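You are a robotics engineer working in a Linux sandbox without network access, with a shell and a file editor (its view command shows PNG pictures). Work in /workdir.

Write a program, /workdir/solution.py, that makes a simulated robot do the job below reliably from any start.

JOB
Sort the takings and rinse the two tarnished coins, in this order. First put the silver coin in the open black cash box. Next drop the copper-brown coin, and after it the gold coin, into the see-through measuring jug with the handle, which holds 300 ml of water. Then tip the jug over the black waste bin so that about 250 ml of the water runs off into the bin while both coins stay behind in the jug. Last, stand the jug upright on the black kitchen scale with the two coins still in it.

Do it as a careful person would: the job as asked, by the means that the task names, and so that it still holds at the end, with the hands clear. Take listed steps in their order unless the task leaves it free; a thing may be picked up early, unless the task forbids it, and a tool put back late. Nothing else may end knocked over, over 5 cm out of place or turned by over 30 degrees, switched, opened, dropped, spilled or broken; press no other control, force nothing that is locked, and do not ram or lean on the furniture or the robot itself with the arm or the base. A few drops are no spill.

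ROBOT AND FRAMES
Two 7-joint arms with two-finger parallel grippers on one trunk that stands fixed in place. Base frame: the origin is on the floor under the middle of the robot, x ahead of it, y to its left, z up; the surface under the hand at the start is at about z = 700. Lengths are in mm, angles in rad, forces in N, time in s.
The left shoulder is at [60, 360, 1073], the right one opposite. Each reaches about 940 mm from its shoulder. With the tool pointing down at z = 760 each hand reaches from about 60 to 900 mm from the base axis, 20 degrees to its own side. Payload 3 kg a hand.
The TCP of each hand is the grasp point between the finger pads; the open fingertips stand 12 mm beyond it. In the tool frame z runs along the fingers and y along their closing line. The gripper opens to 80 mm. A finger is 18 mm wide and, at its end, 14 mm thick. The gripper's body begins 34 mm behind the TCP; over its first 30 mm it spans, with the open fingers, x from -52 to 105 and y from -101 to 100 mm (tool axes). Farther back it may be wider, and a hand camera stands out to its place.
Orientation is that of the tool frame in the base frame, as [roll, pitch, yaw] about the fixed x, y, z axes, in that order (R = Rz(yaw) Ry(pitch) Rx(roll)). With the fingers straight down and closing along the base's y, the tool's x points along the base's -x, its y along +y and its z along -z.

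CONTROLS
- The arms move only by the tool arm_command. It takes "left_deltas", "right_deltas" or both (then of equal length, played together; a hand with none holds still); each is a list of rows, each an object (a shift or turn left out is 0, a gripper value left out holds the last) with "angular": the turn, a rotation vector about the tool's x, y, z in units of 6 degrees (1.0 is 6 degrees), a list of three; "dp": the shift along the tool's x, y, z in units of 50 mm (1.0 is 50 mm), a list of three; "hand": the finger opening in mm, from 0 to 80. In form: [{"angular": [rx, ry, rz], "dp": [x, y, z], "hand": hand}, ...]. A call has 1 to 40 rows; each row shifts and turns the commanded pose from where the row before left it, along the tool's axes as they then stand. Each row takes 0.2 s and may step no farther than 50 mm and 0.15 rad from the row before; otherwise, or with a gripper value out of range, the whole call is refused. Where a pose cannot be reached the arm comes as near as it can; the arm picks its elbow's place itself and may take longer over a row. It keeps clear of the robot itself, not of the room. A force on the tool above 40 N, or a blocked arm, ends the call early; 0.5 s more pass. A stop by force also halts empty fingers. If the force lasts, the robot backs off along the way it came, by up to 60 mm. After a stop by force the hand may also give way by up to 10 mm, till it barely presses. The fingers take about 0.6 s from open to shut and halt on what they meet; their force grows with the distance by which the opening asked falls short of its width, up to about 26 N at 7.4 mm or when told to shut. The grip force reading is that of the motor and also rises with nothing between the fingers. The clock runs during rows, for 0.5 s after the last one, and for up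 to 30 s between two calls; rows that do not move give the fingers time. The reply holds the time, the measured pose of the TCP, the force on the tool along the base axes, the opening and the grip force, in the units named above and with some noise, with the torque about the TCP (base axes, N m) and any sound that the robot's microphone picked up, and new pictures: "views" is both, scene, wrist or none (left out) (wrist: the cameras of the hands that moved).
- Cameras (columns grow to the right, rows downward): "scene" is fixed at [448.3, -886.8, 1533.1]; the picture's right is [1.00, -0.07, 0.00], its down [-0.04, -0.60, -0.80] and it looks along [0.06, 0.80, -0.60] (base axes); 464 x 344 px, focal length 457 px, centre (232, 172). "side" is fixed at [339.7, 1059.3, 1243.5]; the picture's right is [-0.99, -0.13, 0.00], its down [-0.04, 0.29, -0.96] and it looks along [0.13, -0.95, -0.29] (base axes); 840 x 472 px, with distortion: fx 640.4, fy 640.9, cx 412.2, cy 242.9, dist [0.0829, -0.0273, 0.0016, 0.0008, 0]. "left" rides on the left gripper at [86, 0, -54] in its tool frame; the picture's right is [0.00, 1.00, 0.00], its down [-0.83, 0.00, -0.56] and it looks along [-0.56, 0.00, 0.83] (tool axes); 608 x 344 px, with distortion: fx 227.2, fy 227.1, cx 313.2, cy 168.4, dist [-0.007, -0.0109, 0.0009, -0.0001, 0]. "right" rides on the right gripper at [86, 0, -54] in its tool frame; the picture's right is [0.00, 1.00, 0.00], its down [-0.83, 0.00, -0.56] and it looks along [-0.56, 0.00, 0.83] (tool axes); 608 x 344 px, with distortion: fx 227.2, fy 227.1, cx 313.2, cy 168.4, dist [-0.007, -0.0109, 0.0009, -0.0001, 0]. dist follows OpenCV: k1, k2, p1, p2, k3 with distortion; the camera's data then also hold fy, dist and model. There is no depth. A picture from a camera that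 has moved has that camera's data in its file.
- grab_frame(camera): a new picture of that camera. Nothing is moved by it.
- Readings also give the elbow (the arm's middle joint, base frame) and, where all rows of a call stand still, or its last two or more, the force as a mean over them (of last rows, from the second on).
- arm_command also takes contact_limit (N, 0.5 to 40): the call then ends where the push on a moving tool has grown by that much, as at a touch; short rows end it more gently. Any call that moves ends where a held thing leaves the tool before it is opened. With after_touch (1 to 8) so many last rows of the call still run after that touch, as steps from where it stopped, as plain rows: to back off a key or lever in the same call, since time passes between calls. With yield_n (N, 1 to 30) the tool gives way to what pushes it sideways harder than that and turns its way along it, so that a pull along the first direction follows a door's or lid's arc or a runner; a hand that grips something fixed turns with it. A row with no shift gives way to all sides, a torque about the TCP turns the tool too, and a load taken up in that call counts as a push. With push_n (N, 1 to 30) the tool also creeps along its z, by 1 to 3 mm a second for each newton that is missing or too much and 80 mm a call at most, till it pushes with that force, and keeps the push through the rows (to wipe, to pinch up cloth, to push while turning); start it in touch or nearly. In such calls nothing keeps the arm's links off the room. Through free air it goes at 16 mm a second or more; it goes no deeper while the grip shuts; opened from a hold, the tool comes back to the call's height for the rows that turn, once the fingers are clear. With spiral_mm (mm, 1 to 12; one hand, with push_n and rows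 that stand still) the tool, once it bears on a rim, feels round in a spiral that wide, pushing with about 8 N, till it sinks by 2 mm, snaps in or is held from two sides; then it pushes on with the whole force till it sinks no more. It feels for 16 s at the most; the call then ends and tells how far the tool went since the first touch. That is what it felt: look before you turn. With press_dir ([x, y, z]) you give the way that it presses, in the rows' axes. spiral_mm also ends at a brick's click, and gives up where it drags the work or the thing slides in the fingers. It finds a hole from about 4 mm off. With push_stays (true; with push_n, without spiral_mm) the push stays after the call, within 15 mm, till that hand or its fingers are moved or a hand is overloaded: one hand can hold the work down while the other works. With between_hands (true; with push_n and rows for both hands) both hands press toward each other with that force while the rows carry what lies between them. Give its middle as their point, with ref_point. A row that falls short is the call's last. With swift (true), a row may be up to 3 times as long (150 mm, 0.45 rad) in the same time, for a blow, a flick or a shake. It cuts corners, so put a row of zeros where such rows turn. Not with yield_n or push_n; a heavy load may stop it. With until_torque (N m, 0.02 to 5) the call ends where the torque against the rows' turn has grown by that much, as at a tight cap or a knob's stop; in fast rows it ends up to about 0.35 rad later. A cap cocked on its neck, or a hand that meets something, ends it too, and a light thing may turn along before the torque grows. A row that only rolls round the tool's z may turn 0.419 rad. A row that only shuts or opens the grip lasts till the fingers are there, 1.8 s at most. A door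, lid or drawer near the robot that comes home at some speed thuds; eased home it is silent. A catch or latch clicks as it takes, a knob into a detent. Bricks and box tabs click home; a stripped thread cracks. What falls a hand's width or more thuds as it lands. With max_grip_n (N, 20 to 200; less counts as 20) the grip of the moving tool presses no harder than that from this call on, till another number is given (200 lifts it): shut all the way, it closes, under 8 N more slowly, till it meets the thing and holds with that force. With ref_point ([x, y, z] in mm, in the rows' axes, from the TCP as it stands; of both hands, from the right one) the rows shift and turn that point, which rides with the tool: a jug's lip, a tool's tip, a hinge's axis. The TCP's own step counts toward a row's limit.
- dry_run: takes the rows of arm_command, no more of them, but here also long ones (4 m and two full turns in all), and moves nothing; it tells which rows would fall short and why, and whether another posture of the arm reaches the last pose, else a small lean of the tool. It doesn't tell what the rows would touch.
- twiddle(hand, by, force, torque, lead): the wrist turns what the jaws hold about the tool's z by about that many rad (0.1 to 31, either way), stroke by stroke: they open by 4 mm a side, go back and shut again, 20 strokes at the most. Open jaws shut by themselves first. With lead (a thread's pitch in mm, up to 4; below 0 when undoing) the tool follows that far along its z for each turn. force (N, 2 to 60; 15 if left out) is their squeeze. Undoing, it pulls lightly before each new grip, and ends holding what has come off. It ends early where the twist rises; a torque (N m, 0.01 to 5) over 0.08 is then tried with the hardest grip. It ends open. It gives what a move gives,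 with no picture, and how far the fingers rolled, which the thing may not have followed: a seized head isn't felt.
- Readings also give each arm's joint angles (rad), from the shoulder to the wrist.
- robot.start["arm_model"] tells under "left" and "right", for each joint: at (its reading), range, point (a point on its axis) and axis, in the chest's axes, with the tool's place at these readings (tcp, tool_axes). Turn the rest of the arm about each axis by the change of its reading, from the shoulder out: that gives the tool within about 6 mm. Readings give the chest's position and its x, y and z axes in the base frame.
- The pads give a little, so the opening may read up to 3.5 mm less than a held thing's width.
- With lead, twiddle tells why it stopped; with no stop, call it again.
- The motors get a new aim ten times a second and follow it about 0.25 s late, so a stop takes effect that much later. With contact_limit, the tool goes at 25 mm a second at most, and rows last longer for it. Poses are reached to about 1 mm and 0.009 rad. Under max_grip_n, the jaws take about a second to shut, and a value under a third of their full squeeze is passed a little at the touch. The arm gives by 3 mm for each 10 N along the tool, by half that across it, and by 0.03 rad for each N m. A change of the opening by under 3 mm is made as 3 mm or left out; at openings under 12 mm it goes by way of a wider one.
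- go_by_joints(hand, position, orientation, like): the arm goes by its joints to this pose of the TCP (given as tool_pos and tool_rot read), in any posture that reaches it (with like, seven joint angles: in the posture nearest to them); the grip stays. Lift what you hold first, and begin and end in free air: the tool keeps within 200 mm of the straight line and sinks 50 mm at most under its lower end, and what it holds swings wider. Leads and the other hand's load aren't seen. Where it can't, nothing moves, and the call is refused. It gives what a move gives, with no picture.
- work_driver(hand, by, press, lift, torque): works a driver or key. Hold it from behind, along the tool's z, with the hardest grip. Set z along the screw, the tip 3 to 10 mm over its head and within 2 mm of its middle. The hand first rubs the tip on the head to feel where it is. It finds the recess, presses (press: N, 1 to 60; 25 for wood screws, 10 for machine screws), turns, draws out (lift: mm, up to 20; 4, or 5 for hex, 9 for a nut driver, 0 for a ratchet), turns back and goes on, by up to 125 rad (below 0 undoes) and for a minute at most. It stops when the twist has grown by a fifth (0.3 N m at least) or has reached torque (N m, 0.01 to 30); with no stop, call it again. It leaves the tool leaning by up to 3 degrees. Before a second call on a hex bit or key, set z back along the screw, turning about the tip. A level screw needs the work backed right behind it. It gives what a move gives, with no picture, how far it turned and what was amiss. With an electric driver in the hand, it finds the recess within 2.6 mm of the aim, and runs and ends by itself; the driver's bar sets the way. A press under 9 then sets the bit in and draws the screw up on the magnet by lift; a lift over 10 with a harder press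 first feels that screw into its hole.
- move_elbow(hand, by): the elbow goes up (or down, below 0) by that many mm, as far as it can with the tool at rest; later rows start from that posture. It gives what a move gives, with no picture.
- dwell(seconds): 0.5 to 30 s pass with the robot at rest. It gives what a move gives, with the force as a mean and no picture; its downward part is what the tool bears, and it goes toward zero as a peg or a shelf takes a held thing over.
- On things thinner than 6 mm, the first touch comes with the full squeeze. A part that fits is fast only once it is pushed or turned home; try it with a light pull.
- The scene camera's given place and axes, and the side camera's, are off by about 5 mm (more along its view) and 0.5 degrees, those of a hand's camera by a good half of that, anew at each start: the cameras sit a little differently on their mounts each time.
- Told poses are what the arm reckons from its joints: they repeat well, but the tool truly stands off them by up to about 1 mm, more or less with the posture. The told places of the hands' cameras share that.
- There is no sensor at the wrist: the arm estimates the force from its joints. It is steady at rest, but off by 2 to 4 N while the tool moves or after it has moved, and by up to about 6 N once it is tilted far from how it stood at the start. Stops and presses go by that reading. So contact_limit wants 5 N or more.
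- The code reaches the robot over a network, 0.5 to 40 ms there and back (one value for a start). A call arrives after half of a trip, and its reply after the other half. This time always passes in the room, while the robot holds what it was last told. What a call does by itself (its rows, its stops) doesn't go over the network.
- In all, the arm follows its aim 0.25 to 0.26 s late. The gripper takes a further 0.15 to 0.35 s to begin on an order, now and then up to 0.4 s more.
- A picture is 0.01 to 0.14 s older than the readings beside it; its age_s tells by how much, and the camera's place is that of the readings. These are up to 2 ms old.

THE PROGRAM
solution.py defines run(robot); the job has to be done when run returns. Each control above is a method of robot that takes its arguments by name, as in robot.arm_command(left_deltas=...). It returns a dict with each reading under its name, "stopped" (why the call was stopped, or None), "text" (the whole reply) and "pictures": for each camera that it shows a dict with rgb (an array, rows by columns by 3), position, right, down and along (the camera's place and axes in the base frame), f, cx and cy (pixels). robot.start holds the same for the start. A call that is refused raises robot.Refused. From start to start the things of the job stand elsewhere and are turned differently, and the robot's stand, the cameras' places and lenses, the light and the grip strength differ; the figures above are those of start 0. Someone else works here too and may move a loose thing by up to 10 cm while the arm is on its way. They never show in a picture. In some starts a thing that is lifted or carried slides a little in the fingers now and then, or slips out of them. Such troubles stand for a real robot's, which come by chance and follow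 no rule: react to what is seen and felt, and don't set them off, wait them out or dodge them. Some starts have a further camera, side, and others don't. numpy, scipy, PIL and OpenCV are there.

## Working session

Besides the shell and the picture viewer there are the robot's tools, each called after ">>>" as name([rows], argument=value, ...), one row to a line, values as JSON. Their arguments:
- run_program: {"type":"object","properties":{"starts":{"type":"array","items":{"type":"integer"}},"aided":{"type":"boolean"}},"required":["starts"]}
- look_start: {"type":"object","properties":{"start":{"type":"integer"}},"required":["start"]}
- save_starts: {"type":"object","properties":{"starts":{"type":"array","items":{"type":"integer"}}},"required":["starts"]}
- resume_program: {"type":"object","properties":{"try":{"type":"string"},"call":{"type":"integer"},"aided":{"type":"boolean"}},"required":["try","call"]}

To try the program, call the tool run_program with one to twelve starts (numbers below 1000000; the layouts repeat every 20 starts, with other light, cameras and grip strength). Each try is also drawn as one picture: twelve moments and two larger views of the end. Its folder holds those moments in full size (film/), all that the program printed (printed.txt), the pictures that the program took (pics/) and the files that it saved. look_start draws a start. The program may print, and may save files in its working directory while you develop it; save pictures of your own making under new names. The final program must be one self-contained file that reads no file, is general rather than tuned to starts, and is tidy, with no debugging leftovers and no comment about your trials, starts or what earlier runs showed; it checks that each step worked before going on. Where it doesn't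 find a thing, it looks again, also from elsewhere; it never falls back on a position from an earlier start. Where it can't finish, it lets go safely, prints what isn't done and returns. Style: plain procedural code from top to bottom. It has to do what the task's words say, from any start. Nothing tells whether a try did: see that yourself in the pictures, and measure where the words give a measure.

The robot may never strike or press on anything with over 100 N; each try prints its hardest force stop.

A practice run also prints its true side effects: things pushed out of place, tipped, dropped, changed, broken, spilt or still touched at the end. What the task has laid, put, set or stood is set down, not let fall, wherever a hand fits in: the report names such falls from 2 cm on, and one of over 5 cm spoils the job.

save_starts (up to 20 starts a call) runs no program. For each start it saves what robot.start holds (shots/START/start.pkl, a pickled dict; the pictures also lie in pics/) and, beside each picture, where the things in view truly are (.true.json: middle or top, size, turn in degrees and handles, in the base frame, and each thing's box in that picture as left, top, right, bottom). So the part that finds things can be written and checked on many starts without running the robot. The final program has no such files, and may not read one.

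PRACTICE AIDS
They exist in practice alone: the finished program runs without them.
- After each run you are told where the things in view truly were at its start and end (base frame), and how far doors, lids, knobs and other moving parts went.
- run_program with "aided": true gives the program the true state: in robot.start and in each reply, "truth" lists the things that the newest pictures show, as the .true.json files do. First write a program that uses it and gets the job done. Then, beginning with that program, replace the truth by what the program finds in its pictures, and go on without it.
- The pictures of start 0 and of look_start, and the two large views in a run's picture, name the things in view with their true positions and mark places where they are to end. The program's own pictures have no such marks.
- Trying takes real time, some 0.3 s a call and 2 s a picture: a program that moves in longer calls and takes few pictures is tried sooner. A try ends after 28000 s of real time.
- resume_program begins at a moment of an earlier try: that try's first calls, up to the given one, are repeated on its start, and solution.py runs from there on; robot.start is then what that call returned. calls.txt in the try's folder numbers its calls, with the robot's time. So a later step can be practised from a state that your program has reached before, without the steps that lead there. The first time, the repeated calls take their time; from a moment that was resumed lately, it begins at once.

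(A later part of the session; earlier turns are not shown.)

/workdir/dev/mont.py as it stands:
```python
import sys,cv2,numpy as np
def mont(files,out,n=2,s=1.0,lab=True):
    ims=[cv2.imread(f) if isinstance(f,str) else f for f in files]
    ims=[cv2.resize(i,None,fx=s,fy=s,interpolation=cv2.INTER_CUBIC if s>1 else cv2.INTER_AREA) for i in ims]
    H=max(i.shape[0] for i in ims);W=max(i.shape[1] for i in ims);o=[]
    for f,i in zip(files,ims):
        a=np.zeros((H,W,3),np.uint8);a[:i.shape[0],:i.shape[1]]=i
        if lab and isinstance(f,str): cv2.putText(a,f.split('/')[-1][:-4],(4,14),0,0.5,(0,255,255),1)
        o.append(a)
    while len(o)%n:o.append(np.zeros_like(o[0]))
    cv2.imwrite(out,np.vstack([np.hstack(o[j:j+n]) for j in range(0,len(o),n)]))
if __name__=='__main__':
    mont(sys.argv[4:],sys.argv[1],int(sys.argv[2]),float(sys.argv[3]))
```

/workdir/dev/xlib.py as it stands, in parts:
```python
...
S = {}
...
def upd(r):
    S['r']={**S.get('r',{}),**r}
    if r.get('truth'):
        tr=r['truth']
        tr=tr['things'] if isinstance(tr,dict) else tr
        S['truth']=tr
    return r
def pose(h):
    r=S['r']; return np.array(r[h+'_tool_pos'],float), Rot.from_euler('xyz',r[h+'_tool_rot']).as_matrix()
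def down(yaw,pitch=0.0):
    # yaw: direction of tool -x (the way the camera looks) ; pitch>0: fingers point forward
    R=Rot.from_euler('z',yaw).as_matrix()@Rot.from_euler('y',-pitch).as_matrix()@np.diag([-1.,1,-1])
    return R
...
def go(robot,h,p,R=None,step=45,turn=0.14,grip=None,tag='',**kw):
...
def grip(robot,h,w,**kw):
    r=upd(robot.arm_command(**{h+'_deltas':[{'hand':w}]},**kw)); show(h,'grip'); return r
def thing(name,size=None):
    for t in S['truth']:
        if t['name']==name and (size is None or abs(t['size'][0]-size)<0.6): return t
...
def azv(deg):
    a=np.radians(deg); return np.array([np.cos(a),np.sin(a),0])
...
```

>>> run_program(starts=[6,8,14,20,1,16], aided=true)

```text
start 6: the program ran to its end; ended at 41 s after 18 calls; force stops 0; side effects: water jug tipped; spilled 297 ml or g; water jug was dropped, not set down; something was spilt; picture: runs/006_start6/film.png
truly, at the start (base frame, mm): coin middle [447.0, -190.0, 701.0], turned 32.0 degrees; cash box middle [803.0, -319.0, 726.0], turned 9.0 degrees; coin middle [455.0, -300.0, 701.0], turned -90.0 degrees; measuring jug middle [553.0, -127.0, 772.0], turned -66.0 degrees; coin middle [455.0, 100.0, 701.0], turned -90.0 degrees; waste bin middle [560.0, 300.0, 835.0], turned -90.0 degrees; kitchen scale pan top [828.0, 30.0, 718.0], turned -90.0 degrees
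truly, at the end (base frame, mm): coin middle [447.0, -190.0, 701.0], turned 32.0 degrees; cash box middle [803.0, -319.0, 726.0], turned 9.0 degrees; coin middle [455.0, -300.0, 701.0], turned -90.0 degrees; measuring jug middle [250.0, 42.0, 140.0], turned 94.0 degrees; coin middle [455.0, 100.0, 701.0], turned -90.0 degrees; waste bin middle [560.0, 300.0, 835.0], turned -90.0 degrees; kitchen scale pan top [829.0, 31.0, 718.0], turned -90.0 degrees; kitchen scale tare button middle [726.0, -25.0, 719.0], slid to -0.0 (shut 0.0, open 2.0); cash box lid middle [784.0, -191.0, 834.0], turned to 105.0 degrees (shut 0.0, open 105.0); plywood card middle [740.0, -150.0, 701.0], turned -90.0 degrees; kitchen scale middle [811.0, 30.0, 709.0], turned -90.0 degrees; ink pad middle [875.0, -150.0, 708.0], turned -90.0 degrees; mailer lid middle [762.0, 250.0, 732.0], turned to -0.0 degrees (shut 0.0, open 125.0); mailer box middle [770.0, 250.0, 716.0], turned -90.0 degrees
truly, parts that move: kitchen scale tare button slides from 0 (shut) to 2 (open) mm: -0 at the start, -0 to -0 on the way, -0 at the end; cash box lid turns from 0 (shut) to 105 (open) degrees: 105 at the start, 105 to 105 on the way, 105 at the end; cash box key turns from 0 (shut) to 90 (open) degrees: 0 at the start, 0 to 0 on the way, 0 at the end; mailer lid turns from 0 (shut) to 125 (open) degrees: -0 at the start, -0 to -0 on the way, -0 at the end
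p None
 left t 6.6 p [470.4, -40.9, 923.9] rot [-3.138, 0.19, 2.372] F [1.1, -0.5, -0.8] M [0.16, -0.02, 0.07] w 80.0 gf 0.0 q [0.487, 0.227, 0.281, 2.265, -0.122, 0.471, 0.087] stop None
[1.12961188e-07] [0.47622967]
 left t 8.4 p [579.8, -185.4, 1027.6] rot [3.138, -0.005, 2.372] F [-0.1, -2.8, -1.7] M [0.29, -0.06, -0.02] w 80.0 gf 0.0 q [0.653, 0.754, 0.26, 1.08, -0.183, 1.333, 0.119] stop None
goj left t 11.9 p [578.9, -184.8, 934.2] rot [-2.965, 0.0, 0.414] F [1.9, -2.5, -0.5] M [0.3, 0.01, 0.04] w 80.0 gf 0.1 q [0.798, 0.977, 0.052, 0.878, -0.101, 1.454, -1.876] stop None
      like [ 0.82  0.98  0.    0.88 -0.06  1.45 -1.89]
 left t 13.4 p [583.0, -193.4, 863.6] rot [-2.965, 0.0, 0.422] F [0.4, -0.2, 0.1] M [0.0, -0.08, 0.12] w 76.0 gf 0.1 q [0.801, 1.115, 0.058, 0.81, -0.108, 1.384, -1.859] stop None
 left t 14.5 p [579.0, -185.2, 814.0] rot [-2.965, 0.0, 0.422] F [1.0, -0.4, -1.2] M [0.01, 0.12, 0.08] w 76.0 gf 0.2 q [0.792, 1.127, 0.061, 0.916, -0.117, 1.267, -1.852] stop None
grip left t 17.0 p [579.2, -185.8, 814.0] rot [-2.969, -0.002, 0.422] F [0.4, -1.0, 0.6] M [0.24, -0.09, 0.02] w 49.6 gf 41.6 q [0.792, 1.127, 0.061, 0.918, -0.117, 1.262, -1.852] stop None
 left t 20.5 p [579.2, -184.6, 964.1] rot [-2.971, 0.002, 0.422] F [0.3, -1.4, -5.1] M [-0.2, -0.26, 0.12] w 49.6 gf 40.4 q [0.784, 0.962, 0.084, 0.831, -0.119, 1.515, -1.866] stop None
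 left t 27.1 p [474.9, -82.8, 963.6] rot [-2.971, 0.008, -1.979] F [0.0, -1.3, -4.8] M [0.29, 0.34, 0.09] w 48.2 gf 41.7 q [-0.367, 0.796, 1.363, 2.019, -1.061, 1.04, -3.636] stop None
 left t 29.2 p [533.5, -53.2, 956.5] rot [-2.967, -0.002, -1.977] F [-0.1, -0.2, -5.6] M [0.13, 0.24, 0.02] w 48.2 gf 41.4 q [-0.45, 1.452, 1.676, 1.92, -1.576, 1.545, -3.641] stop None
 left t 30.0 p [534.5, -52.2, 955.9] rot [-2.967, -0.002, -1.977] F [-0.4, -2.5, -5.2] M [0.32, 0.08, 0.08] w 48.2 gf 42.0 q [-0.456, 1.429, 1.662, 1.922, -1.559, 1.52, -3.643] stop None
 left t 35.4 p [563.3, -31.9, 936.4] rot [-2.95, 0.002, -1.923] F [0.8, -0.4, -5.4] M [0.19, 0.26, 0.1] w 48.2 gf 42.1 q [-0.49, 1.461, 1.634, 1.906, -1.616, 1.503, -3.643] stop None
grip left t 37.3 p [564.2, -32.1, 935.9] rot [-2.95, 0.002, -1.923] F [1.1, -0.4, -1.6] M [0.07, -0.08, -0.03] w 76.2 gf 0.0 q [-0.49, 1.445, 1.623, 1.902, -1.604, 1.489, -3.643] stop None
WEIGH left t 40.6 p [564.9, -30.7, 936.4] rot [-2.95, 0.002, -1.925] F [0.3, -1.5, -1.2] M [0.12, -0.15, -0.01] w 76.2 gf 0.1 q [-0.494, 1.443, 1.623, 1.904, -1.602, 1.487, -3.646] stop None

start 8: the program ran to its end; ended at 30 s after 16 calls; force stops 0; side effects: none; picture: runs/006_start8/film.png
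truly, at the start (base frame, mm): coin middle [394.0, -138.0, 701.0], turned 13.0 degrees; cash box middle [661.0, -253.0, 726.0], turned 180.0 degrees; coin middle [405.0, -250.0, 701.0], turned -90.0 degrees; measuring jug middle [530.0, -49.0, 772.0], turned 65.0 degrees; coin middle [405.0, 150.0, 701.0], turned -90.0 degrees; waste bin middle [510.0, 350.0, 835.0], turned -90.0 degrees; kitchen scale pan top [778.0, 80.0, 718.0], turned -90.0 degrees
truly, at the end (base frame, mm): coin middle [394.0, -138.0, 701.0], turned 13.0 degrees; cash box middle [661.0, -253.0, 726.0], turned 180.0 degrees; coin middle [405.0, -250.0, 701.0], turned -90.0 degrees; measuring jug middle [758.0, 88.0, 790.0], turned 159.0 degrees; coin middle [405.0, 150.0, 701.0], turned -90.0 degrees; waste bin middle [510.0, 350.0, 835.0], turned -90.0 degrees; kitchen scale pan top [778.0, 80.0, 718.0], turned -90.0 degrees; kitchen scale tare button middle [674.0, 25.0, 719.0], slid to -0.0 (shut 0.0, open 2.0); kitchen scale middle [760.0, 80.0, 709.0], turned -90.0 degrees; mailer lid middle [712.0, 300.0, 732.0], turned to -0.0 degrees (shut 0.0, open 125.0); mailer box middle [720.0, 300.0, 716.0], turned -90.0 degrees; plywood card middle [690.0, -100.0, 701.0], turned -90.0 degrees; ink pad middle [825.0, -100.0, 708.0], turned -90.0 degrees; cash box key middle [661.0, -148.0, 732.0], turned to 0.0 degrees (shut 0.0, open 90.0); sanding block middle [950.0, 180.0, 715.0], turned 0.0 degrees; blank plaque middle [950.0, 30.0, 704.0], turned -90.0 degrees
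truly, parts that move: kitchen scale tare button slides from 0 (shut) to 2 (open) mm: -0 at the start, -0 to -0 on the way, -0 at the end; mailer lid turns from 0 (shut) to 125 (open) degrees: -0 at the start, -0 to -0 on the way, -0 at the end; cash box lid turns from 0 (shut) to 105 (open) degrees: 105 at the start, 105 to 105 on the way, 105 at the end; cash box key turns from 0 (shut) to 90 (open) degrees: 0 at the start, 0 to 0 on the way, 0 at the end
, 2.007, 0.042, 1.26, -0.037] stop None
 left t 5.5 p [446.5, 9.6, 922.9] rot [-3.141, 0.188, 2.407] F [-1.1, 3.1, 1.5] M [-0.29, -0.03, -0.18] w 80.0 gf 0.0 q [0.407, 0.098, 0.321, 2.449, -0.073, 0.412, 0.052] stop None
[9.17397401e-10] [0.3659755]
 left t 6.9 p [557.0, 8.6, 1031.2] rot [3.14, 0.005, 2.402] F [0.5, 0.9, 1.8] M [-0.11, -0.1, -0.03] w 80.0 gf 0.1 q [0.354, 0.223, 0.279, 1.895, -0.073, 1.028, -0.075] stop None
goj left t 8.1 p [557.6, 8.8, 933.6] rot [-2.969, -0.005, 2.704] F [1.4, 2.8, 2.6] M [-0.2, 0.18, -0.01] w 80.0 gf 0.0 q [0.555, 0.339, 0.026, 1.995, 0.229, 0.803, -0.016] stop None
      like [ 0.58  0.33  0.    2.    0.24  0.8  -0.02]
 left t 9.5 p [560.5, 17.0, 863.5] rot [-2.969, 0.003, 2.704] F [0.5, 2.5, 1.6] M [-0.3, -0.04, -0.03] w 76.0 gf 0.2 q [0.536, 0.457, 0.04, 2.021, 0.253, 0.651, -0.068] stop None
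 left t 10.8 p [556.7, 7.9, 814.1] rot [-2.964, 0.0, 2.709] F [-0.6, 1.1, -0.1] M [0.0, -0.12, -0.05] w 76.0 gf 0.1 q [0.536, 0.565, 0.059, 2.0, 0.271, 0.565, -0.075] stop None
grip left t 12.4 p [556.8, 8.2, 814.0] rot [-2.965, 0.0, 2.709] F [-0.7, 1.2, 0.6] M [-0.01, -0.15, -0.06] w 50.0 gf 23.6 q [0.538, 0.565, 0.059, 2.0, 0.269, 0.565, -0.073] stop None
 left t 15.1 p [557.1, 9.9, 963.5] rot [-2.969, 0.002, 2.709] F [-0.2, 1.3, -4.0] M [0.31, -0.14, -0.16] w 50.0 gf 24.3 q [0.532, 0.286, 0.047, 1.988, 0.209, 0.852, 0.007] stop None
 left t 20.2 p [450.6, -33.4, 964.3] rot [-2.969, -0.009, -1.957] F [-0.3, 0.7, -1.7] M [0.04, 0.23, -0.11] w 50.0 gf 23.7 q [0.792, 0.096, 0.005, 2.297, -0.112, 0.59, 2.07] stop None
 left t 22.7 p [697.9, 112.0, 933.8] rot [-2.964, 0.005, -1.937] F [1.1, -0.7, -2.9] M [0.29, 0.53, -0.13] w 50.0 gf 23.6 q [0.539, 0.489, -0.183, 1.813, 0.124, 0.672, 1.499] stop None
 left t 24.2 p [700.3, 110.8, 843.5] rot [-2.967, 0.002, -1.938] F [2.0, 0.2, -3.2] M [0.09, 0.66, -0.14] w 50.0 gf 23.9 q [0.513, 0.653, -0.148, 1.801, 0.166, 0.524, 1.47] stop None
 left t 25.5 p [699.4, 110.5, 834.6] rot [-2.971, 0.002, -1.946] F [-0.5, 2.0, -3.6] M [0.01, 0.27, 0.02] w 50.0 gf 23.8 q [0.508, 0.668, -0.143, 1.799, 0.168, 0.511, 1.461] stop None
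grip left t 26.7 p [700.4, 110.3, 834.8] rot [-2.969, 0.002, -1.946] F [1.0, 0.3, 0.7] M [-0.02, -0.05, -0.09] w 76.0 gf 0.1 q [0.508, 0.672, -0.143, 1.794, 0.168, 0.513, 1.461] stop None
WEIGH left t 30.1 p [691.3, 113.9, 880.5] rot [-2.964, -0.007, -1.946] F [1.2, 0.2, -0.4] M [-0.04, 0.23, -0.11] w 76.0 gf 0.1 q [0.518, 0.559, -0.154, 1.855, 0.161, 0.56, 1.463] stop None

start 14: the program ran to its end; ended at 29 s after 16 calls; force stops 0; side effects: none; picture: runs/006_start14/film.png
truly, at the start (base frame, mm): coin middle [466.0, -195.0, 701.0], turned -165.0 degrees; cash box middle [766.0, -344.0, 726.0], turned -161.0 degrees; coin middle [472.0, -271.0, 701.0], turned 177.0 degrees; measuring jug middle [577.0, -112.0, 772.0], turned -172.0 degrees; coin middle [455.0, 100.0, 701.0], turned -90.0 degrees; waste bin middle [560.0, 300.0, 835.0], turned -90.0 degrees; kitchen scale pan top [828.0, 30.0, 718.0], turned -90.0 degrees
truly, at the end (base frame, mm): coin middle [466.0, -195.0, 701.0], turned -165.0 degrees; cash box middle [766.0, -344.0, 726.0], turned -161.0 degrees; coin middle [472.0, -271.0, 701.0], turned 177.0 degrees; measuring jug middle [809.0, 37.0, 790.0], turned 157.0 degrees; coin middle [455.0, 100.0, 701.0], turned -90.0 degrees; waste bin middle [560.0, 300.0, 835.0], turned -90.0 degrees; kitchen scale pan top [828.0, 30.0, 718.0], turned -90.0 degrees; kitchen scale middle [810.0, 30.0, 709.0], turned -90.0 degrees; kitchen scale tare button middle [724.0, -25.0, 719.0], slid to -0.0 (shut 0.0, open 2.0); mailer lid middle [762.0, 250.0, 732.0], turned to -0.0 degrees (shut 0.0, open 125.0); mailer box middle [770.0, 250.0, 716.0], turned -90.0 degrees; plywood card middle [740.0, -150.0, 701.0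], turned -90.0 degrees; ink pad middle [875.0, -150.0, 708.0], turned -90.0 degrees; sanding block middle [1000.0, 130.0, 715.0], turned 0.0 degrees; blank plaque middle [1000.0, -20.0, 704.0], turned -90.0 degrees; slotted stand middle [940.0, 260.0, 706.0], turned -90.0 degrees
truly, parts that move: kitchen scale tare button slides from 0 (shut) to 2 (open) mm: -0 at the start, -0 to -0 on the way, -0 at the end; cash box key turns from 0 (shut) to 90 (open) degrees: 0 at the start, 0 to 0 on the way, 0 at the end; mailer lid turns from 0 (shut) to 125 (open) degrees: -0 at the start, -0 to -0 on the way, -0 at the end; cupboard door turns from 0 (shut) to 110 (open) degrees: 0 at the start, 0 to 0 on the way, 0 at the end
.339, 1.695, -0.045, 1.318, 0.031] stop None
 left t 7.5 p [513.0, -40.9, 923.2] rot [3.141, 0.19, 2.419] F [-0.9, -0.2, -0.5] M [0.09, 0.02, 0.1] w 79.9 gf 0.1 q [0.426, 0.305, 0.297, 2.152, -0.171, 0.513, 0.12] stop None
[4.10498969e-09] [0.54390487]
 left t 8.8 p [512.2, -121.0, 1030.0] rot [3.138, 0.0, 2.415] F [-0.8, -2.0, 0.7] M [0.05, 0.23, 0.12] w 79.9 gf 0.1 q [0.524, 0.394, 0.34, 1.663, -0.147, 1.11, 0.18] stop None
goj left t 10.5 p [513.4, -120.3, 933.8] rot [2.967, -0.003, 1.71] F [-0.8, -1.0, -0.1] M [0.0, 0.09, 0.15] w 79.9 gf 0.1 q [0.812, 0.449, 0.03, 1.841, -0.229, 0.77, -0.433] stop None
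      like [ 0.83  0.45  0.01  1.84 -0.22  0.77 -0.44]
 left t 11.4 p [505.8, -123.5, 863.6] rot [2.965, 0.0, 1.711] F [0.4, -2.0, 0.6] M [-0.02, 0.11, 0.06] w 75.8 gf 0.1 q [0.826, 0.559, 0.021, 1.868, -0.267, 0.634, -0.379] stop None
 left t 12.5 p [514.0, -120.5, 813.7] rot [2.965, 0.0, 1.711] F [-0.1, -0.1, 0.0] M [-0.11, 0.06, 0.18] w 75.8 gf 0.0 q [0.82, 0.665, 0.009, 1.838, -0.286, 0.559, -0.367] stop None
grip left t 14.1 p [514.2, -120.3, 813.8] rot [2.974, 0.0, 1.709] F [0.4, -0.3, 0.0] M [-0.06, 0.21, 0.13] w 49.6 gf 43.7 q [0.812, 0.665, 0.017, 1.834, -0.278, 0.564, -0.379] stop None
 left t 16.9 p [512.6, -120.2, 964.5] rot [2.962, 0.004, 1.71] F [-2.0, -2.5, -5.6] M [0.05, 0.09, 0.17] w 49.6 gf 43.5 q [0.787, 0.398, 0.061, 1.836, -0.236, 0.819, -0.435] stop None
 left t 19.3 p [518.8, -78.5, 964.0] rot [2.962, -0.004, 1.168] F [-0.8, -1.0, -3.1] M [0.19, 0.25, 0.03] w 49.6 gf 43.7 q [0.618, 0.309, 0.162, 2.0, -0.183, 0.679, -1.073] stop None
 left t 21.8 p [749.7, 62.4, 929.9] rot [2.971, 0.003, 1.164] F [-2.9, -2.0, -3.9] M [0.21, 0.11, 0.09] w 49.6 gf 43.5 q [0.333, 0.691, 0.094, 1.475, -0.077, 0.81, -1.529] stop None
 left t 23.4 p [751.1, 63.8, 844.3] rot [2.971, 0.002, 1.164] F [-0.6, -0.7, -2.0] M [0.07, 0.36, 0.03] w 49.6 gf 43.7 q [0.333, 0.827, 0.089, 1.471, -0.098, 0.674, -1.518] stop None
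 left t 24.7 p [751.3, 63.2, 834.1] rot [2.962, 0.002, 1.164] F [0.4, -2.2, -3.5] M [0.35, 0.35, 0.14] w 49.6 gf 43.9 q [0.333, 0.843, 0.087, 1.475, -0.101, 0.648, -1.517] stop None
grip left t 25.8 p [751.2, 62.5, 834.3] rot [2.963, 0.0, 1.164] F [0.0, -1.3, 0.1] M [-0.06, -0.09, 0.07] w 75.8 gf 0.0 q [0.335, 0.845, 0.087, 1.471, -0.103, 0.651, -1.513] stop None
WEIGH left t 29.3 p [742.6, 66.6, 881.9] rot [2.963, 0.0, 1.164] F [-1.4, 0.0, 1.4] M [-0.19, -0.27, 0.12] w 75.8 gf 0.1 q [0.347, 0.733, 0.072, 1.536, -0.072, 0.696, -1.531] stop None

start 20: the program ran to its end; ended at 29 s after 16 calls; force stops 0; side effects: none; picture: runs/006_start20/film.png
truly, at the start (base frame, mm): coin middle [390.0, -129.0, 701.0], turned -98.0 degrees; cash box middle [773.0, -312.0, 726.0], turned -177.0 degrees; coin middle [405.0, -250.0, 701.0], turned -90.0 degrees; measuring jug middle [520.0, -50.0, 772.0], turned 130.0 degrees; coin middle [405.0, 150.0, 701.0], turned -90.0 degrees; waste bin middle [510.0, 350.0, 835.0], turned -90.0 degrees; kitchen scale pan top [778.0, 80.0, 718.0], turned -90.0 degrees
truly, at the end (base frame, mm): coin middle [390.0, -129.0, 701.0], turned -98.0 degrees; cash box middle [773.0, -312.0, 726.0], turned -177.0 degrees; coin middle [405.0, -250.0, 701.0], turned -90.0 degrees; measuring jug middle [759.0, 87.0, 790.0], turned 159.0 degrees; coin middle [405.0, 150.0, 701.0], turned -90.0 degrees; waste bin middle [510.0, 350.0, 835.0], turned -90.0 degrees; kitchen scale tare button middle [674.0, 25.0, 719.0], slid to -0.0 (shut 0.0, open 2.0); kitchen scale middle [760.0, 80.0, 709.0], turned -90.0 degrees; mailer lid middle [712.0, 300.0, 732.0], turned to -0.0 degrees (shut 0.0, open 125.0); mailer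 box middle [720.0, 300.0, 716.0], turned -90.0 degrees; plywood card middle [690.0, -100.0, 701.0], turned -90.0 degrees; ink pad middle [825.0, -100.0, 708.0], turned -90.0 degrees; sanding block middle [950.0, 180.0, 715.0], turned 0.0 degrees; blank plaque middle [950.0, 30.0, 704.0], turned -90.0 degrees; slotted stand middle [890.0, 310.0, 706.0], turned -90.0 degrees; plus key middle [686.0, 436.0, 718.0], slid to -0.0 (shut 0.0, open 2.0)
truly, parts that move: kitchen scale tare button slides from 0 (shut) to 2 (open) mm: -0 at the start, -0 to -0 on the way, -0 at the end; cash box key turns from 0 (shut) to 90 (open) degrees: 0 at the start, 0 to 0 on the way, 0 at the end; mailer lid turns from 0 (shut) to 125 (open) degrees: -0 at the start, -0 to -0 on the way, -0 at the end; cupboard door turns from 0 (shut) to 110 (open) degrees: 0 at the start, 0 to 0 on the way, 0 at the end; plus key slides from 0 (shut) to 2 (open) mm: -0 at the start, -0 to -0 on the way, -0 at the end
.028, 1.264, -0.024] stop None
 left t 5.7 p [450.4, 8.4, 922.8] rot [-3.138, 0.196, 2.416] F [1.0, -0.3, -0.4] M [-0.03, 0.15, -0.04] w 80.0 gf 0.1 q [0.442, 0.105, 0.284, 2.44, -0.061, 0.407, 0.049] stop None
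[1.16380293e-08] [0.37098977]
 left t 7.0 p [479.4, -1.1, 1029.9] rot [3.14, -0.005, 2.407] F [-1.2, 0.4, -1.5] M [-0.03, 0.0, -0.13] w 80.0 gf 0.0 q [0.426, 0.065, 0.29, 2.101, -0.024, 0.983, -0.007] stop None
goj left t 9.6 p [479.0, -0.9, 933.9] rot [-2.967, -0.002, -2.442] F [0.7, 1.1, -1.3] M [-0.15, 0.23, 0.09] w 80.0 gf 0.0 q [0.663, 0.148, 0.045, 2.325, 0.047, 0.496, 1.367] stop None
      like [ 0.76  0.15 -0.05  2.32  0.07  0.5   1.35]
 left t 11.0 p [473.2, 5.7, 863.1] rot [-2.967, -0.002, -2.442] F [-0.2, -0.1, -1.6] M [0.12, -0.04, 0.09] w 76.0 gf 0.1 q [0.73, 0.29, -0.016, 2.363, 0.103, 0.318, 1.319] stop None
 left t 12.2 p [479.6, -2.3, 814.0] rot [-2.965, 0.004, -2.45] F [-0.2, -0.6, -1.1] M [0.0, 0.14, -0.01] w 76.0 gf 0.0 q [0.723, 0.435, -0.003, 2.311, 0.113, 0.223, 1.302] stop None
grip left t 13.8 p [479.2, -0.9, 813.9] rot [-2.974, 0.004, -2.449] F [-0.7, 0.0, -2.0] M [0.11, 0.23, 0.0] w 49.8 gf 27.1 q [0.726, 0.433, -0.007, 2.309, 0.112, 0.236, 1.306] stop None
 left t 16.5 p [478.2, -0.1, 964.4] rot [-2.965, -0.003, -2.442] F [0.4, 0.3, -7.1] M [0.28, 0.31, -0.31] w 49.8 gf 27.8 q [0.74, 0.086, -0.033, 2.314, 0.065, 0.569, 1.356] stop None
 left t 18.7 p [456.5, -33.3, 964.0] rot [-2.96, -0.007, -1.948] F [-0.2, 1.7, -7.9] M [0.19, 0.46, -0.1] w 49.8 gf 27.5 q [0.894, 0.106, -0.103, 2.288, -0.101, 0.581, 2.066] stop None
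 left t 21.3 p [698.5, 112.1, 932.5] rot [-2.969, 0.002, -1.936] F [-0.1, 0.6, -6.2] M [0.04, 0.45, -0.08] w 49.8 gf 27.5 q [0.567, 0.496, -0.215, 1.808, 0.155, 0.679, 1.48] stop None
 left t 22.8 p [700.1, 110.9, 844.8] rot [-2.967, 0.005, -1.942] F [-0.6, 0.5, -5.0] M [0.15, 0.31, -0.13] w 49.8 gf 27.7 q [0.541, 0.654, -0.178, 1.801, 0.194, 0.529, 1.447] stop None
 left t 24.1 p [700.2, 110.4, 834.0] rot [-2.969, 0.0, -1.943] F [-0.7, -0.3, -5.0] M [0.16, 0.3, 0.08] w 49.8 gf 27.7 q [0.534, 0.675, -0.169, 1.796, 0.204, 0.511, 1.44] stop None
grip left t 25.2 p [700.4, 110.4, 834.3] rot [-2.969, 0.0, -1.943] F [-0.8, -0.1, -1.1] M [0.04, -0.03, 0.05] w 75.8 gf 0.0 q [0.534, 0.675, -0.169, 1.796, 0.204, 0.513, 1.44] stop None
WEIGH left t 28.9 p [691.3, 113.7, 881.1] rot [-2.966, 0.0, -1.943] F [0.8, -1.4, -1.9] M [0.15, 0.2, -0.18] w 75.8 gf 0.0 q [0.555, 0.562, -0.192, 1.85, 0.182, 0.567, 1.452] stop None

start 1: the program ran to its end; ended at 31 s after 16 calls; force stops 0; side effects: none; picture: runs/006_start1/film.png
truly, at the start (base frame, mm): coin middle [401.0, 26.0, 701.0], turned -22.0 degrees; cash box middle [540.0, -311.0, 726.0], turned -35.0 degrees; coin middle [322.0, -39.0, 701.0], turned -135.0 degrees; measuring jug middle [522.0, -9.0, 772.0], turned 48.0 degrees; coin middle [605.0, 244.0, 701.0], turned -135.0 degrees; waste bin middle [820.0, 311.0, 835.0], turned -135.0 degrees; kitchen scale pan top [819.0, -69.0, 718.0], turned -135.0 degrees; cash box lid middle [616.0, -205.0, 834.0], turned to 105.0 degrees (shut 0.0, open 105.0)
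truly, at the end (base frame, mm): coin middle [401.0, 26.0, 701.0], turned -22.0 degrees; cash box middle [540.0, -311.0, 726.0], turned -35.0 degrees; coin middle [322.0, -39.0, 701.0], turned -135.0 degrees; measuring jug middle [801.0, -59.0, 790.0], turned 150.0 degrees; coin middle [605.0, 244.0, 701.0], turned -135.0 degrees; waste bin middle [820.0, 311.0, 835.0], turned -135.0 degrees; kitchen scale pan top [819.0, -69.0, 718.0], turned -135.0 degrees; kitchen scale tare button middle [706.0, -35.0, 719.0], slid to -0.0 (shut 0.0, open 2.0); kitchen scale middle [806.0, -56.0, 709.0], turned -135.0 degrees; cash box lid middle [616.0, -205.0, 834.0], turned to 105.0 degrees (shut 0.0, open 105.0); plywood card middle [629.0, -134.0, 701.0], turned -135.0 degrees; ink pad middle [725.0, -229.0, 708.0], turned -135.0 degrees; mailer lid middle [927.0, 133.0, 732.0], turned to -0.0 degrees (shut 0.0, open 125.0); mailer box middle [933.0, 127.0, 716.0], turned -135.0 degrees; blank plaque middle [905.0, -226.0, 704.0], turned -135.0 degrees; sanding block middle [1011.0, -120.0, 715.0], turned -45.0 degrees
truly, parts that move: cash box lid turns from 0 (shut) to 105 (open) degrees: 105 at the start, 105 to 105 on the way, 105 at the end; kitchen scale tare button slides from 0 (shut) to 2 (open) mm: -0 at the start, -0 to -0 on the way, -0 at the end; mailer lid turns from 0 (shut) to 125 (open) degrees: -0 at the start, -0 to -0 on the way, -0 at the end
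, -0.244, 0.295, 2.124, 0.072, 1.257, -0.058] stop None
 left t 5.7 p [432.1, 47.4, 924.3] rot [-3.138, 0.186, 2.442] F [1.5, 2.3, 2.7] M [-0.28, 0.2, -0.14] w 80.1 gf 0.1 q [0.37, 0.003, 0.328, 2.564, 0.009, 0.387, -0.01] stop None
[4.86552791e-09] [0.3033868]
 left t 7.2 p [565.0, 40.0, 1029.6] rot [-3.14, 0.005, 2.443] F [1.4, 0.3, 1.3] M [-0.13, 0.19, -0.07] w 80.1 gf 0.0 q [0.312, 0.19, 0.265, 1.943, -0.054, 1.012, -0.096] stop None
goj left t 8.4 p [564.5, 38.0, 934.0] rot [-2.965, -0.004, 2.407] F [0.6, -0.1, 2.4] M [-0.16, -0.02, 0.02] w 80.1 gf 0.0 q [0.508, 0.335, 0.023, 1.984, 0.215, 0.874, -0.347] stop None
      like [ 0.53  0.33  0.    1.99  0.22  0.87 -0.35]
 left t 9.3 p [570.8, 44.8, 863.9] rot [-2.971, 0.005, 2.405] F [1.7, 0.9, 3.1] M [-0.15, 0.14, -0.12] w 75.9 gf 0.0 q [0.49, 0.461, 0.033, 2.0, 0.23, 0.728, -0.393] stop None
 left t 10.4 p [564.9, 38.9, 813.3] rot [-2.965, 0.002, 2.412] F [2.2, 0.7, 2.2] M [-0.31, 0.09, -0.05] w 75.9 gf 0.0 q [0.49, 0.559, 0.051, 1.997, 0.248, 0.634, -0.4] stop None
grip left t 12.8 p [564.8, 39.3, 812.9] rot [-2.973, 0.0, 2.412] F [2.3, 0.9, 0.1] M [0.03, -0.11, -0.11] w 49.5 gf 41.8 q [0.496, 0.559, 0.045, 1.998, 0.241, 0.632, -0.391] stop None
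 left t 16.2 p [565.3, 39.3, 963.6] rot [-2.963, 0.0, 2.411] F [0.0, -0.2, -2.5] M [0.1, -0.32, 0.0] w 49.5 gf 42.0 q [0.478, 0.29, 0.049, 1.969, 0.201, 0.93, -0.33] stop None
 left t 21.3 p [444.8, 19.1, 965.4] rot [-2.967, -0.005, -2.091] F [1.9, 1.2, -1.9] M [-0.08, 0.66, -0.15] w 49.5 gf 41.4 q [0.62, -0.014, 0.108, 2.442, -0.056, 0.543, 1.826] stop None
 left t 24.0 p [745.6, -26.2, 931.8] rot [-2.965, -0.004, -2.084] F [0.1, 0.8, -2.1] M [-0.06, 0.37, -0.19] w 49.5 gf 41.5 q [0.513, 0.815, -0.002, 1.248, 0.007, 0.902, 1.567] stop None
 left t 25.5 p [746.6, -27.3, 844.8] rot [-2.969, 0.005, -2.084] F [1.4, 0.2, -1.9] M [0.12, 0.39, -0.07] w 49.5 gf 41.8 q [0.522, 0.951, -0.01, 1.237, 0.003, 0.778, 1.571] stop None
 left t 26.8 p [745.4, -27.6, 832.7] rot [-2.971, 0.005, -2.084] F [1.0, 0.2, -3.3] M [0.03, 0.39, -0.05] w 49.5 gf 41.7 q [0.522, 0.97, -0.01, 1.236, 0.005, 0.764, 1.573] stop None
grip left t 27.9 p [745.9, -27.7, 833.4] rot [-2.969, 0.0, -2.084] F [1.4, 1.0, 1.3] M [-0.23, 0.09, -0.04] w 76.5 gf 0.0 q [0.52, 0.972, -0.007, 1.234, 0.009, 0.763, 1.569] stop None
WEIGH left t 31.4 p [737.4, -24.0, 881.0] rot [-2.965, 0.0, -2.084] F [0.8, 0.1, 1.8] M [-0.06, 0.16, -0.07] w 76.5 gf 0.0 q [0.524, 0.853, -0.01, 1.319, 0.01, 0.794, 1.569] stop None

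start 16: the program ran to its end; ended at 36 s after 18 calls; force stops 0; side effects: water jug was dropped, not set down; picture: runs/006_start16/film.png
truly, at the start (base frame, mm): coin middle [466.0, 49.0, 701.0], turned -151.0 degrees; cash box middle [624.0, -302.0, 726.0], turned -36.0 degrees; coin middle [392.0, -39.0, 701.0], turned -135.0 degrees; measuring jug middle [612.0, 8.0, 772.0], turned -44.0 degrees; coin middle [675.0, 244.0, 701.0], turned -135.0 degrees; waste bin middle [891.0, 311.0, 835.0], turned -135.0 degrees; kitchen scale pan top [890.0, -69.0, 718.0], turned -135.0 degrees; cash box lid middle [701.0, -196.0, 834.0], turned to 105.0 degrees (shut 0.0, open 105.0)
truly, at the end (base frame, mm): coin middle [466.0, 49.0, 701.0], turned -151.0 degrees; cash box middle [624.0, -302.0, 726.0], turned -36.0 degrees; coin middle [392.0, -39.0, 701.0], turned -135.0 degrees; measuring jug middle [613.0, 20.0, 772.0], turned 162.0 degrees; coin middle [675.0, 244.0, 701.0], turned -135.0 degrees; waste bin middle [891.0, 311.0, 835.0], turned -135.0 degrees; kitchen scale pan top [890.0, -69.0, 718.0], turned -135.0 degrees; cash box lid middle [701.0, -196.0, 834.0], turned to 105.0 degrees (shut 0.0, open 105.0); kitchen scale tare button middle [777.0, -34.0, 719.0], slid to -0.0 (shut 0.0, open 2.0); plywood card middle [700.0, -134.0, 701.0], turned -135.0 degrees; kitchen scale middle [877.0, -56.0, 709.0], turned -135.0 degrees; ink pad middle [795.0, -229.0, 708.0], turned -135.0 degrees
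truly, parts that move: cash box lid turns from 0 (shut) to 105 (open) degrees: 105 at the start, 105 to 105 on the way, 105 at the end; kitchen scale tare button slides from 0 (shut) to 2 (open) mm: -0 at the start, -0 to -0 on the way, -0 at the end; cash box key turns from 0 (shut) to 90 (open) degrees: 0 at the start, 0 to 0 on the way, 0 at the end; mailer lid turns from 0 (shut) to 125 (open) degrees: -0 at the start, -0 to -0 on the way, -0 at the end
16] stop None
 left t 6.2 p [512.8, 74.9, 923.3] rot [-3.14, 0.188, 2.578] F [0.0, 1.2, 0.0] M [-0.24, -0.41, 0.09] w 79.9 gf 0.0 q [0.297, 0.129, 0.26, 2.403, -0.072, 0.426, 0.049] stop None
[2.16783898e-06] [0.39418995]
 left t 7.8 p [657.9, -36.9, 1030.5] rot [-3.141, -0.005, 2.576] F [-0.2, 0.0, -0.3] M [-0.01, -0.04, -0.05] w 79.9 gf 0.1 q [0.405, 0.592, 0.246, 1.34, -0.145, 1.232, 0.096] stop None
goj left t 11.1 p [657.9, -36.4, 934.3] rot [-2.97, -0.002, 0.8] F [0.1, 0.5, 0.6] M [-0.31, -0.03, -0.15] w 79.9 gf 0.0 q [0.564, 0.787, 0.045, 1.215, -0.065, 1.311, -1.723] stop None
      like [ 0.59  0.79  0.    1.21 -0.03  1.32 -1.73]
 left t 12.0 p [663.6, -42.4, 863.3] rot [-2.965, 0.0, 0.81] F [0.1, -0.4, 0.2] M [-0.19, -0.12, -0.11] w 75.8 gf 0.1 q [0.562, 0.913, 0.049, 1.18, -0.072, 1.225, -1.705] stop None
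 left t 13.2 p [658.6, -36.2, 813.5] rot [-2.967, 0.0, 0.801] F [0.2, 0.6, 1.4] M [-0.18, -0.16, -0.02] w 75.8 gf 0.0 q [0.555, 0.956, 0.054, 1.232, -0.082, 1.126, -1.709] stop None
grip left t 14.8 p [658.4, -35.8, 813.6] rot [-2.972, 0.0, 0.801] F [-1.0, 1.5, 1.5] M [-0.22, -0.22, 0.04] w 49.6 gf 42.6 q [0.555, 0.953, 0.054, 1.243, -0.082, 1.117, -1.709] stop None
 left t 17.6 p [658.9, -37.3, 963.7] rot [-2.962, 0.004, 0.801] F [1.0, -0.7, -4.3] M [-0.2, -0.29, -0.08] w 49.6 gf 42.6 q [0.565, 0.775, 0.044, 1.155, -0.059, 1.391, -1.726] stop None
 left t 25.6 p [529.2, 44.7, 965.3] rot [-2.971, 0.014, -1.915] F [0.6, 1.5, -5.3] M [-0.17, 0.23, -0.03] w 49.6 gf 41.4 q [-0.742, 1.37, 1.695, 2.142, -1.492, 1.494, -3.639] stop None
 left t 26.4 p [533.3, 44.6, 963.6] rot [-2.971, 0.005, -1.914] F [-0.5, -0.2, -4.8] M [0.1, 0.33, 0.17] w 49.6 gf 41.6 q [-0.716, 1.543, 1.756, 2.133, -1.602, 1.634, -3.644] stop None
 left t 27.1 p [535.8, 45.2, 962.7] rot [-2.969, 0.002, -1.906] F [0.1, 0.6, -5.0] M [-0.06, 0.18, -0.01] w 49.6 gf 41.7 q [-0.716, 1.543, 1.752, 2.128, -1.606, 1.63, -3.641] stop None
 left t 31.1 p [553.5, 42.1, 952.5] rot [-2.965, 0.002, -1.883] F [-0.8, 0.8, -5.2] M [0.0, 0.26, 0.1] w 49.6 gf 41.8 q [-0.693, 1.546, 1.726, 2.077, -1.628, 1.611, -3.644] stop None
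grip left t 32.2 p [553.7, 42.4, 952.4] rot [-2.965, 0.004, -1.883] F [0.2, 0.6, 0.6] M [-0.12, -0.21, -0.02] w 76.2 gf 0.2 q [-0.693, 1.543, 1.724, 2.077, -1.628, 1.611, -3.644] stop None
WEIGH left t 35.5 p [555.4, 41.1, 951.9] rot [-2.965, 0.006, -1.883] F [-1.0, 0.2, -1.0] M [-0.21, -0.28, -0.1] w 76.2 gf 0.2 q [-0.698, 1.461, 1.688, 2.07, -1.576, 1.539, -3.644] stop None
```

```bash
cd /workdir; F=""; for s in 8 14 20 1; do P=runs/006_start$s/pics; set -- $(ls $P/*_left.png); F="$F $2 $3 ${@: -1}"; done; python3 dev/mont.py v/a.png 3 1.0 $F; echo $F
```

```text
runs/006_start8/pics/003_left.png runs/006_start8/pics/008_left.png runs/006_start8/pics/020_left.png runs/006_start14/pics/004_left.png runs/006_start14/pics/009_left.png runs/006_start14/pics/020_left.png runs/006_start20/pics/003_left.png runs/006_start20/pics/009_left.png runs/006_start20/pics/020_left.png runs/006_start1/pics/003_left.png runs/006_start1/pics/008_left.png runs/006_start1/pics/020_left.png
```

View /workdir/v/a.png

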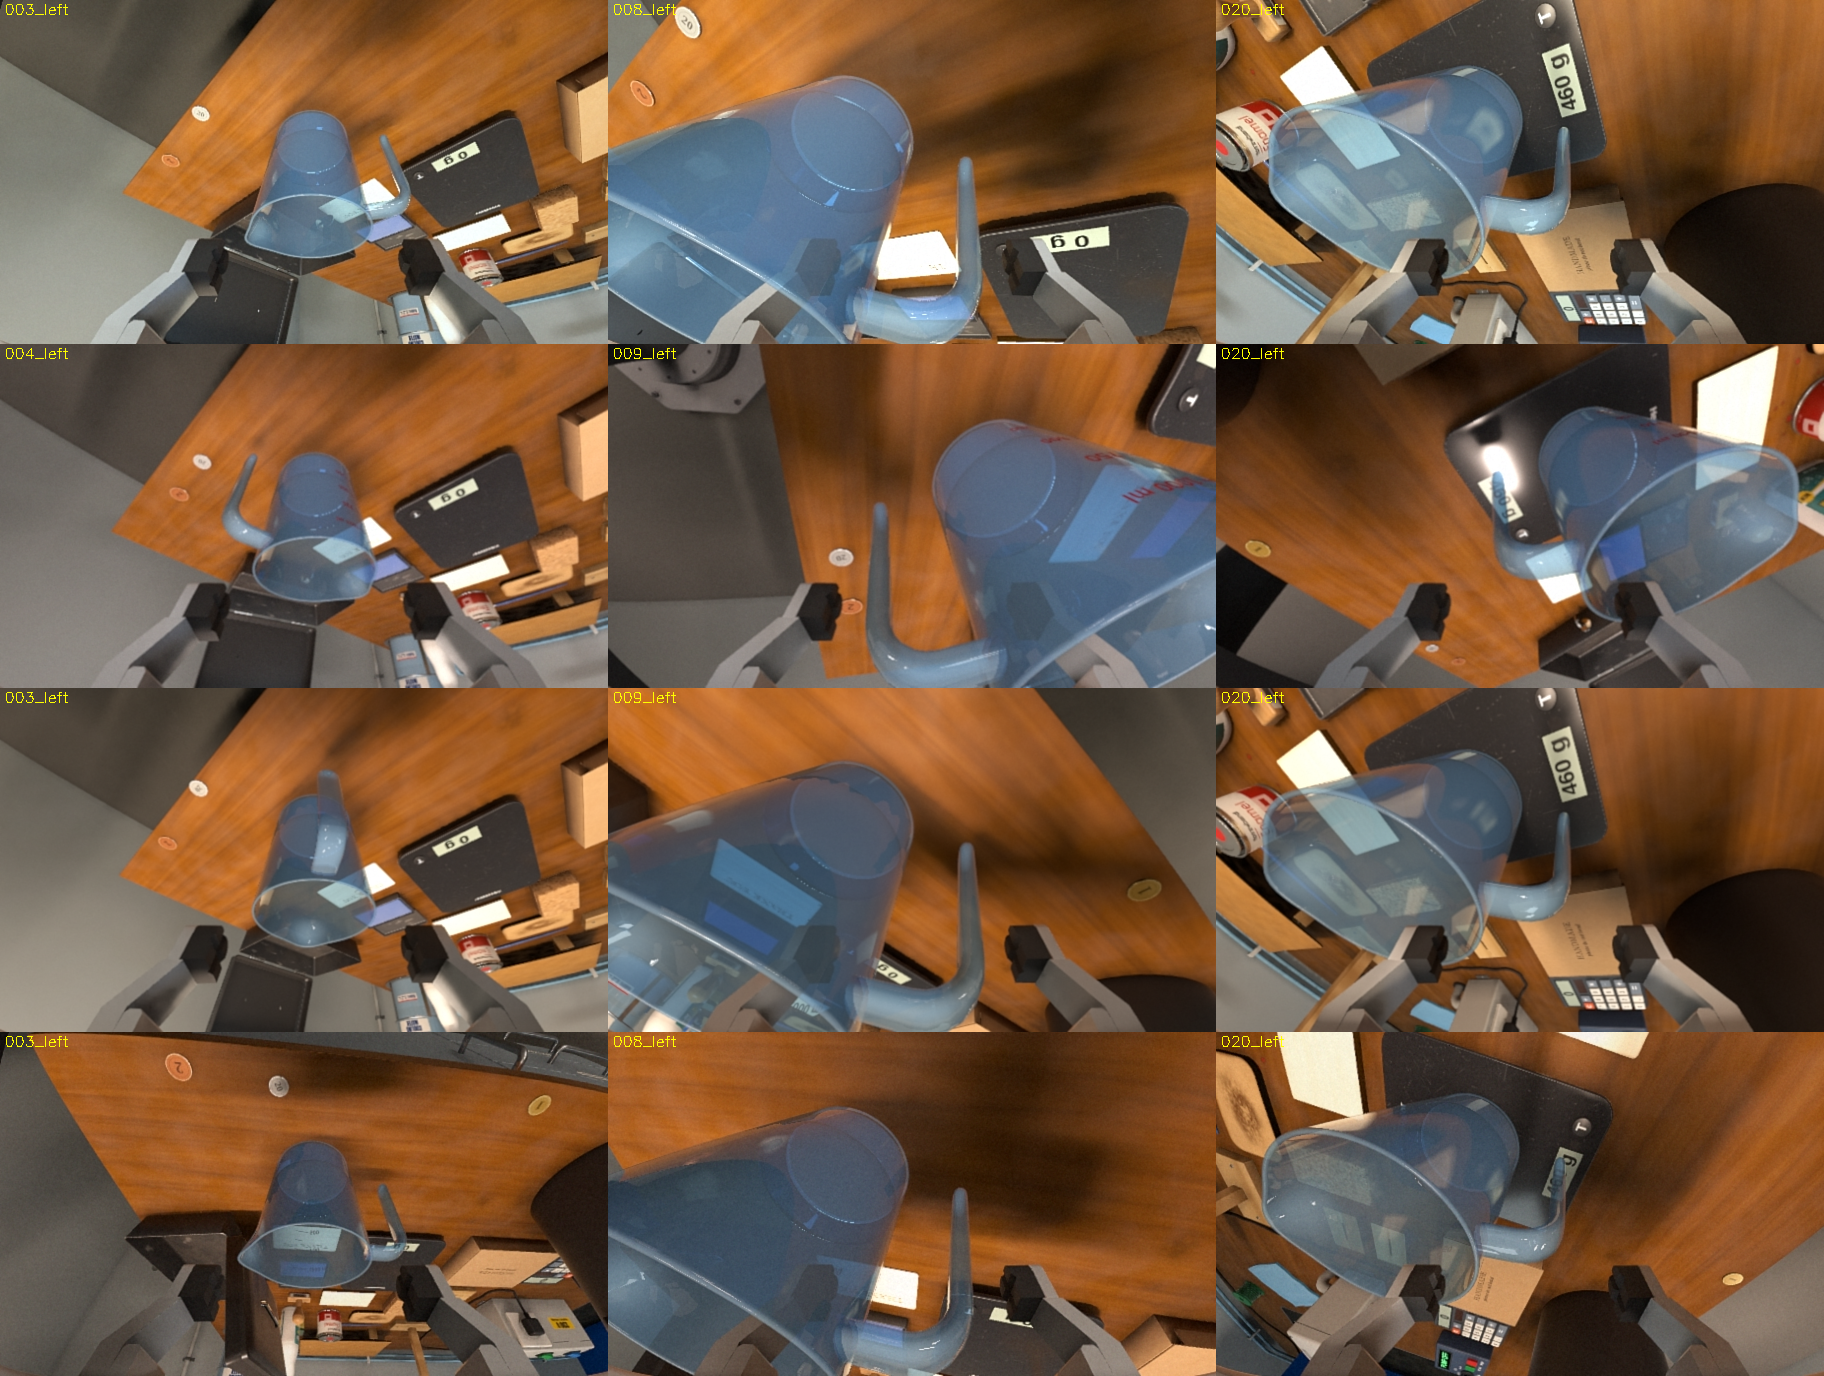

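```bash
cd /workdir/dev; cat > e5.py <<'EOF'
def show(h,tag=''): pass
def run(robot):
    upd(robot.start); h='right'
    def coin():
        upd(robot.grab_frame(camera='scene')); t=thing('coin',21); return np.array(t['centre']),t['tilt']
    def pick(c,yaw,ph,off):
        R=down(yaw,ph); f=azv(np.degrees(yaw))*(np.sign(ph) or 1); a=abs(ph)
        heel=12*np.sin(a)-9*np.cos(a) if ph else 0
        p=np.array([c[0],c[1],700+12*np.cos(a)+9*np.sin(a)])-f*(heel+off)
        go(robot,h,p+Z*40,R,grip=42); go(robot,h,p+Z*6,R,step=20); go(robot,h,p-Z*6,R,step=1.5,contact_limit=5)
        zt=pose(h)[0][2]; F=S['r'][h+'_ft_force']; grip(robot,h,0); w0=S['r'][h+'_grip_width']
        p1=pose(h)[0]; go(robot,h,p1+Z*30,R,step=10); w=S['r'][h+'_grip_width']; c2,tl=coin()
        print(round(np.degrees(ph)),off,'dz %.1f'%(zt-p[2]),F[2],w0,w,'coin-tcp',np.round(c2-pose(h)[0]),tl)
        return p1,R,w>15
    def put(p,R):
        go(robot,h,p+Z*30,R); go(robot,h,p+Z*1.5,R,step=10); grip(robot,h,42); go(robot,h,p+Z*40,R)
    c,_=coin(); go(robot,h,[c[0],c[1],950],down(0))
    p,R,ok=pick(c,0,0,0); go(robot,h,[400,-230,760]); put(np.array([520,-290,p[2]]),R)
    for ph,offs in ((0,(7,-7)),(10,(0,4,9,13)),(-10,(0,9)),(20,(-2,2,6,9)),(-20,(0,5)),(30,(-1,2,5))):
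        for off in offs:
            c,_=coin(); p,R,ok=pick(c,np.pi/2*0.5,np.radians(ph),off)
            if ok: put(p,R)
            else: grip(robot,h,42)
EOF
cat xlib.py kin.py e5.py > ../solution.py
```

```text
(no output)
```

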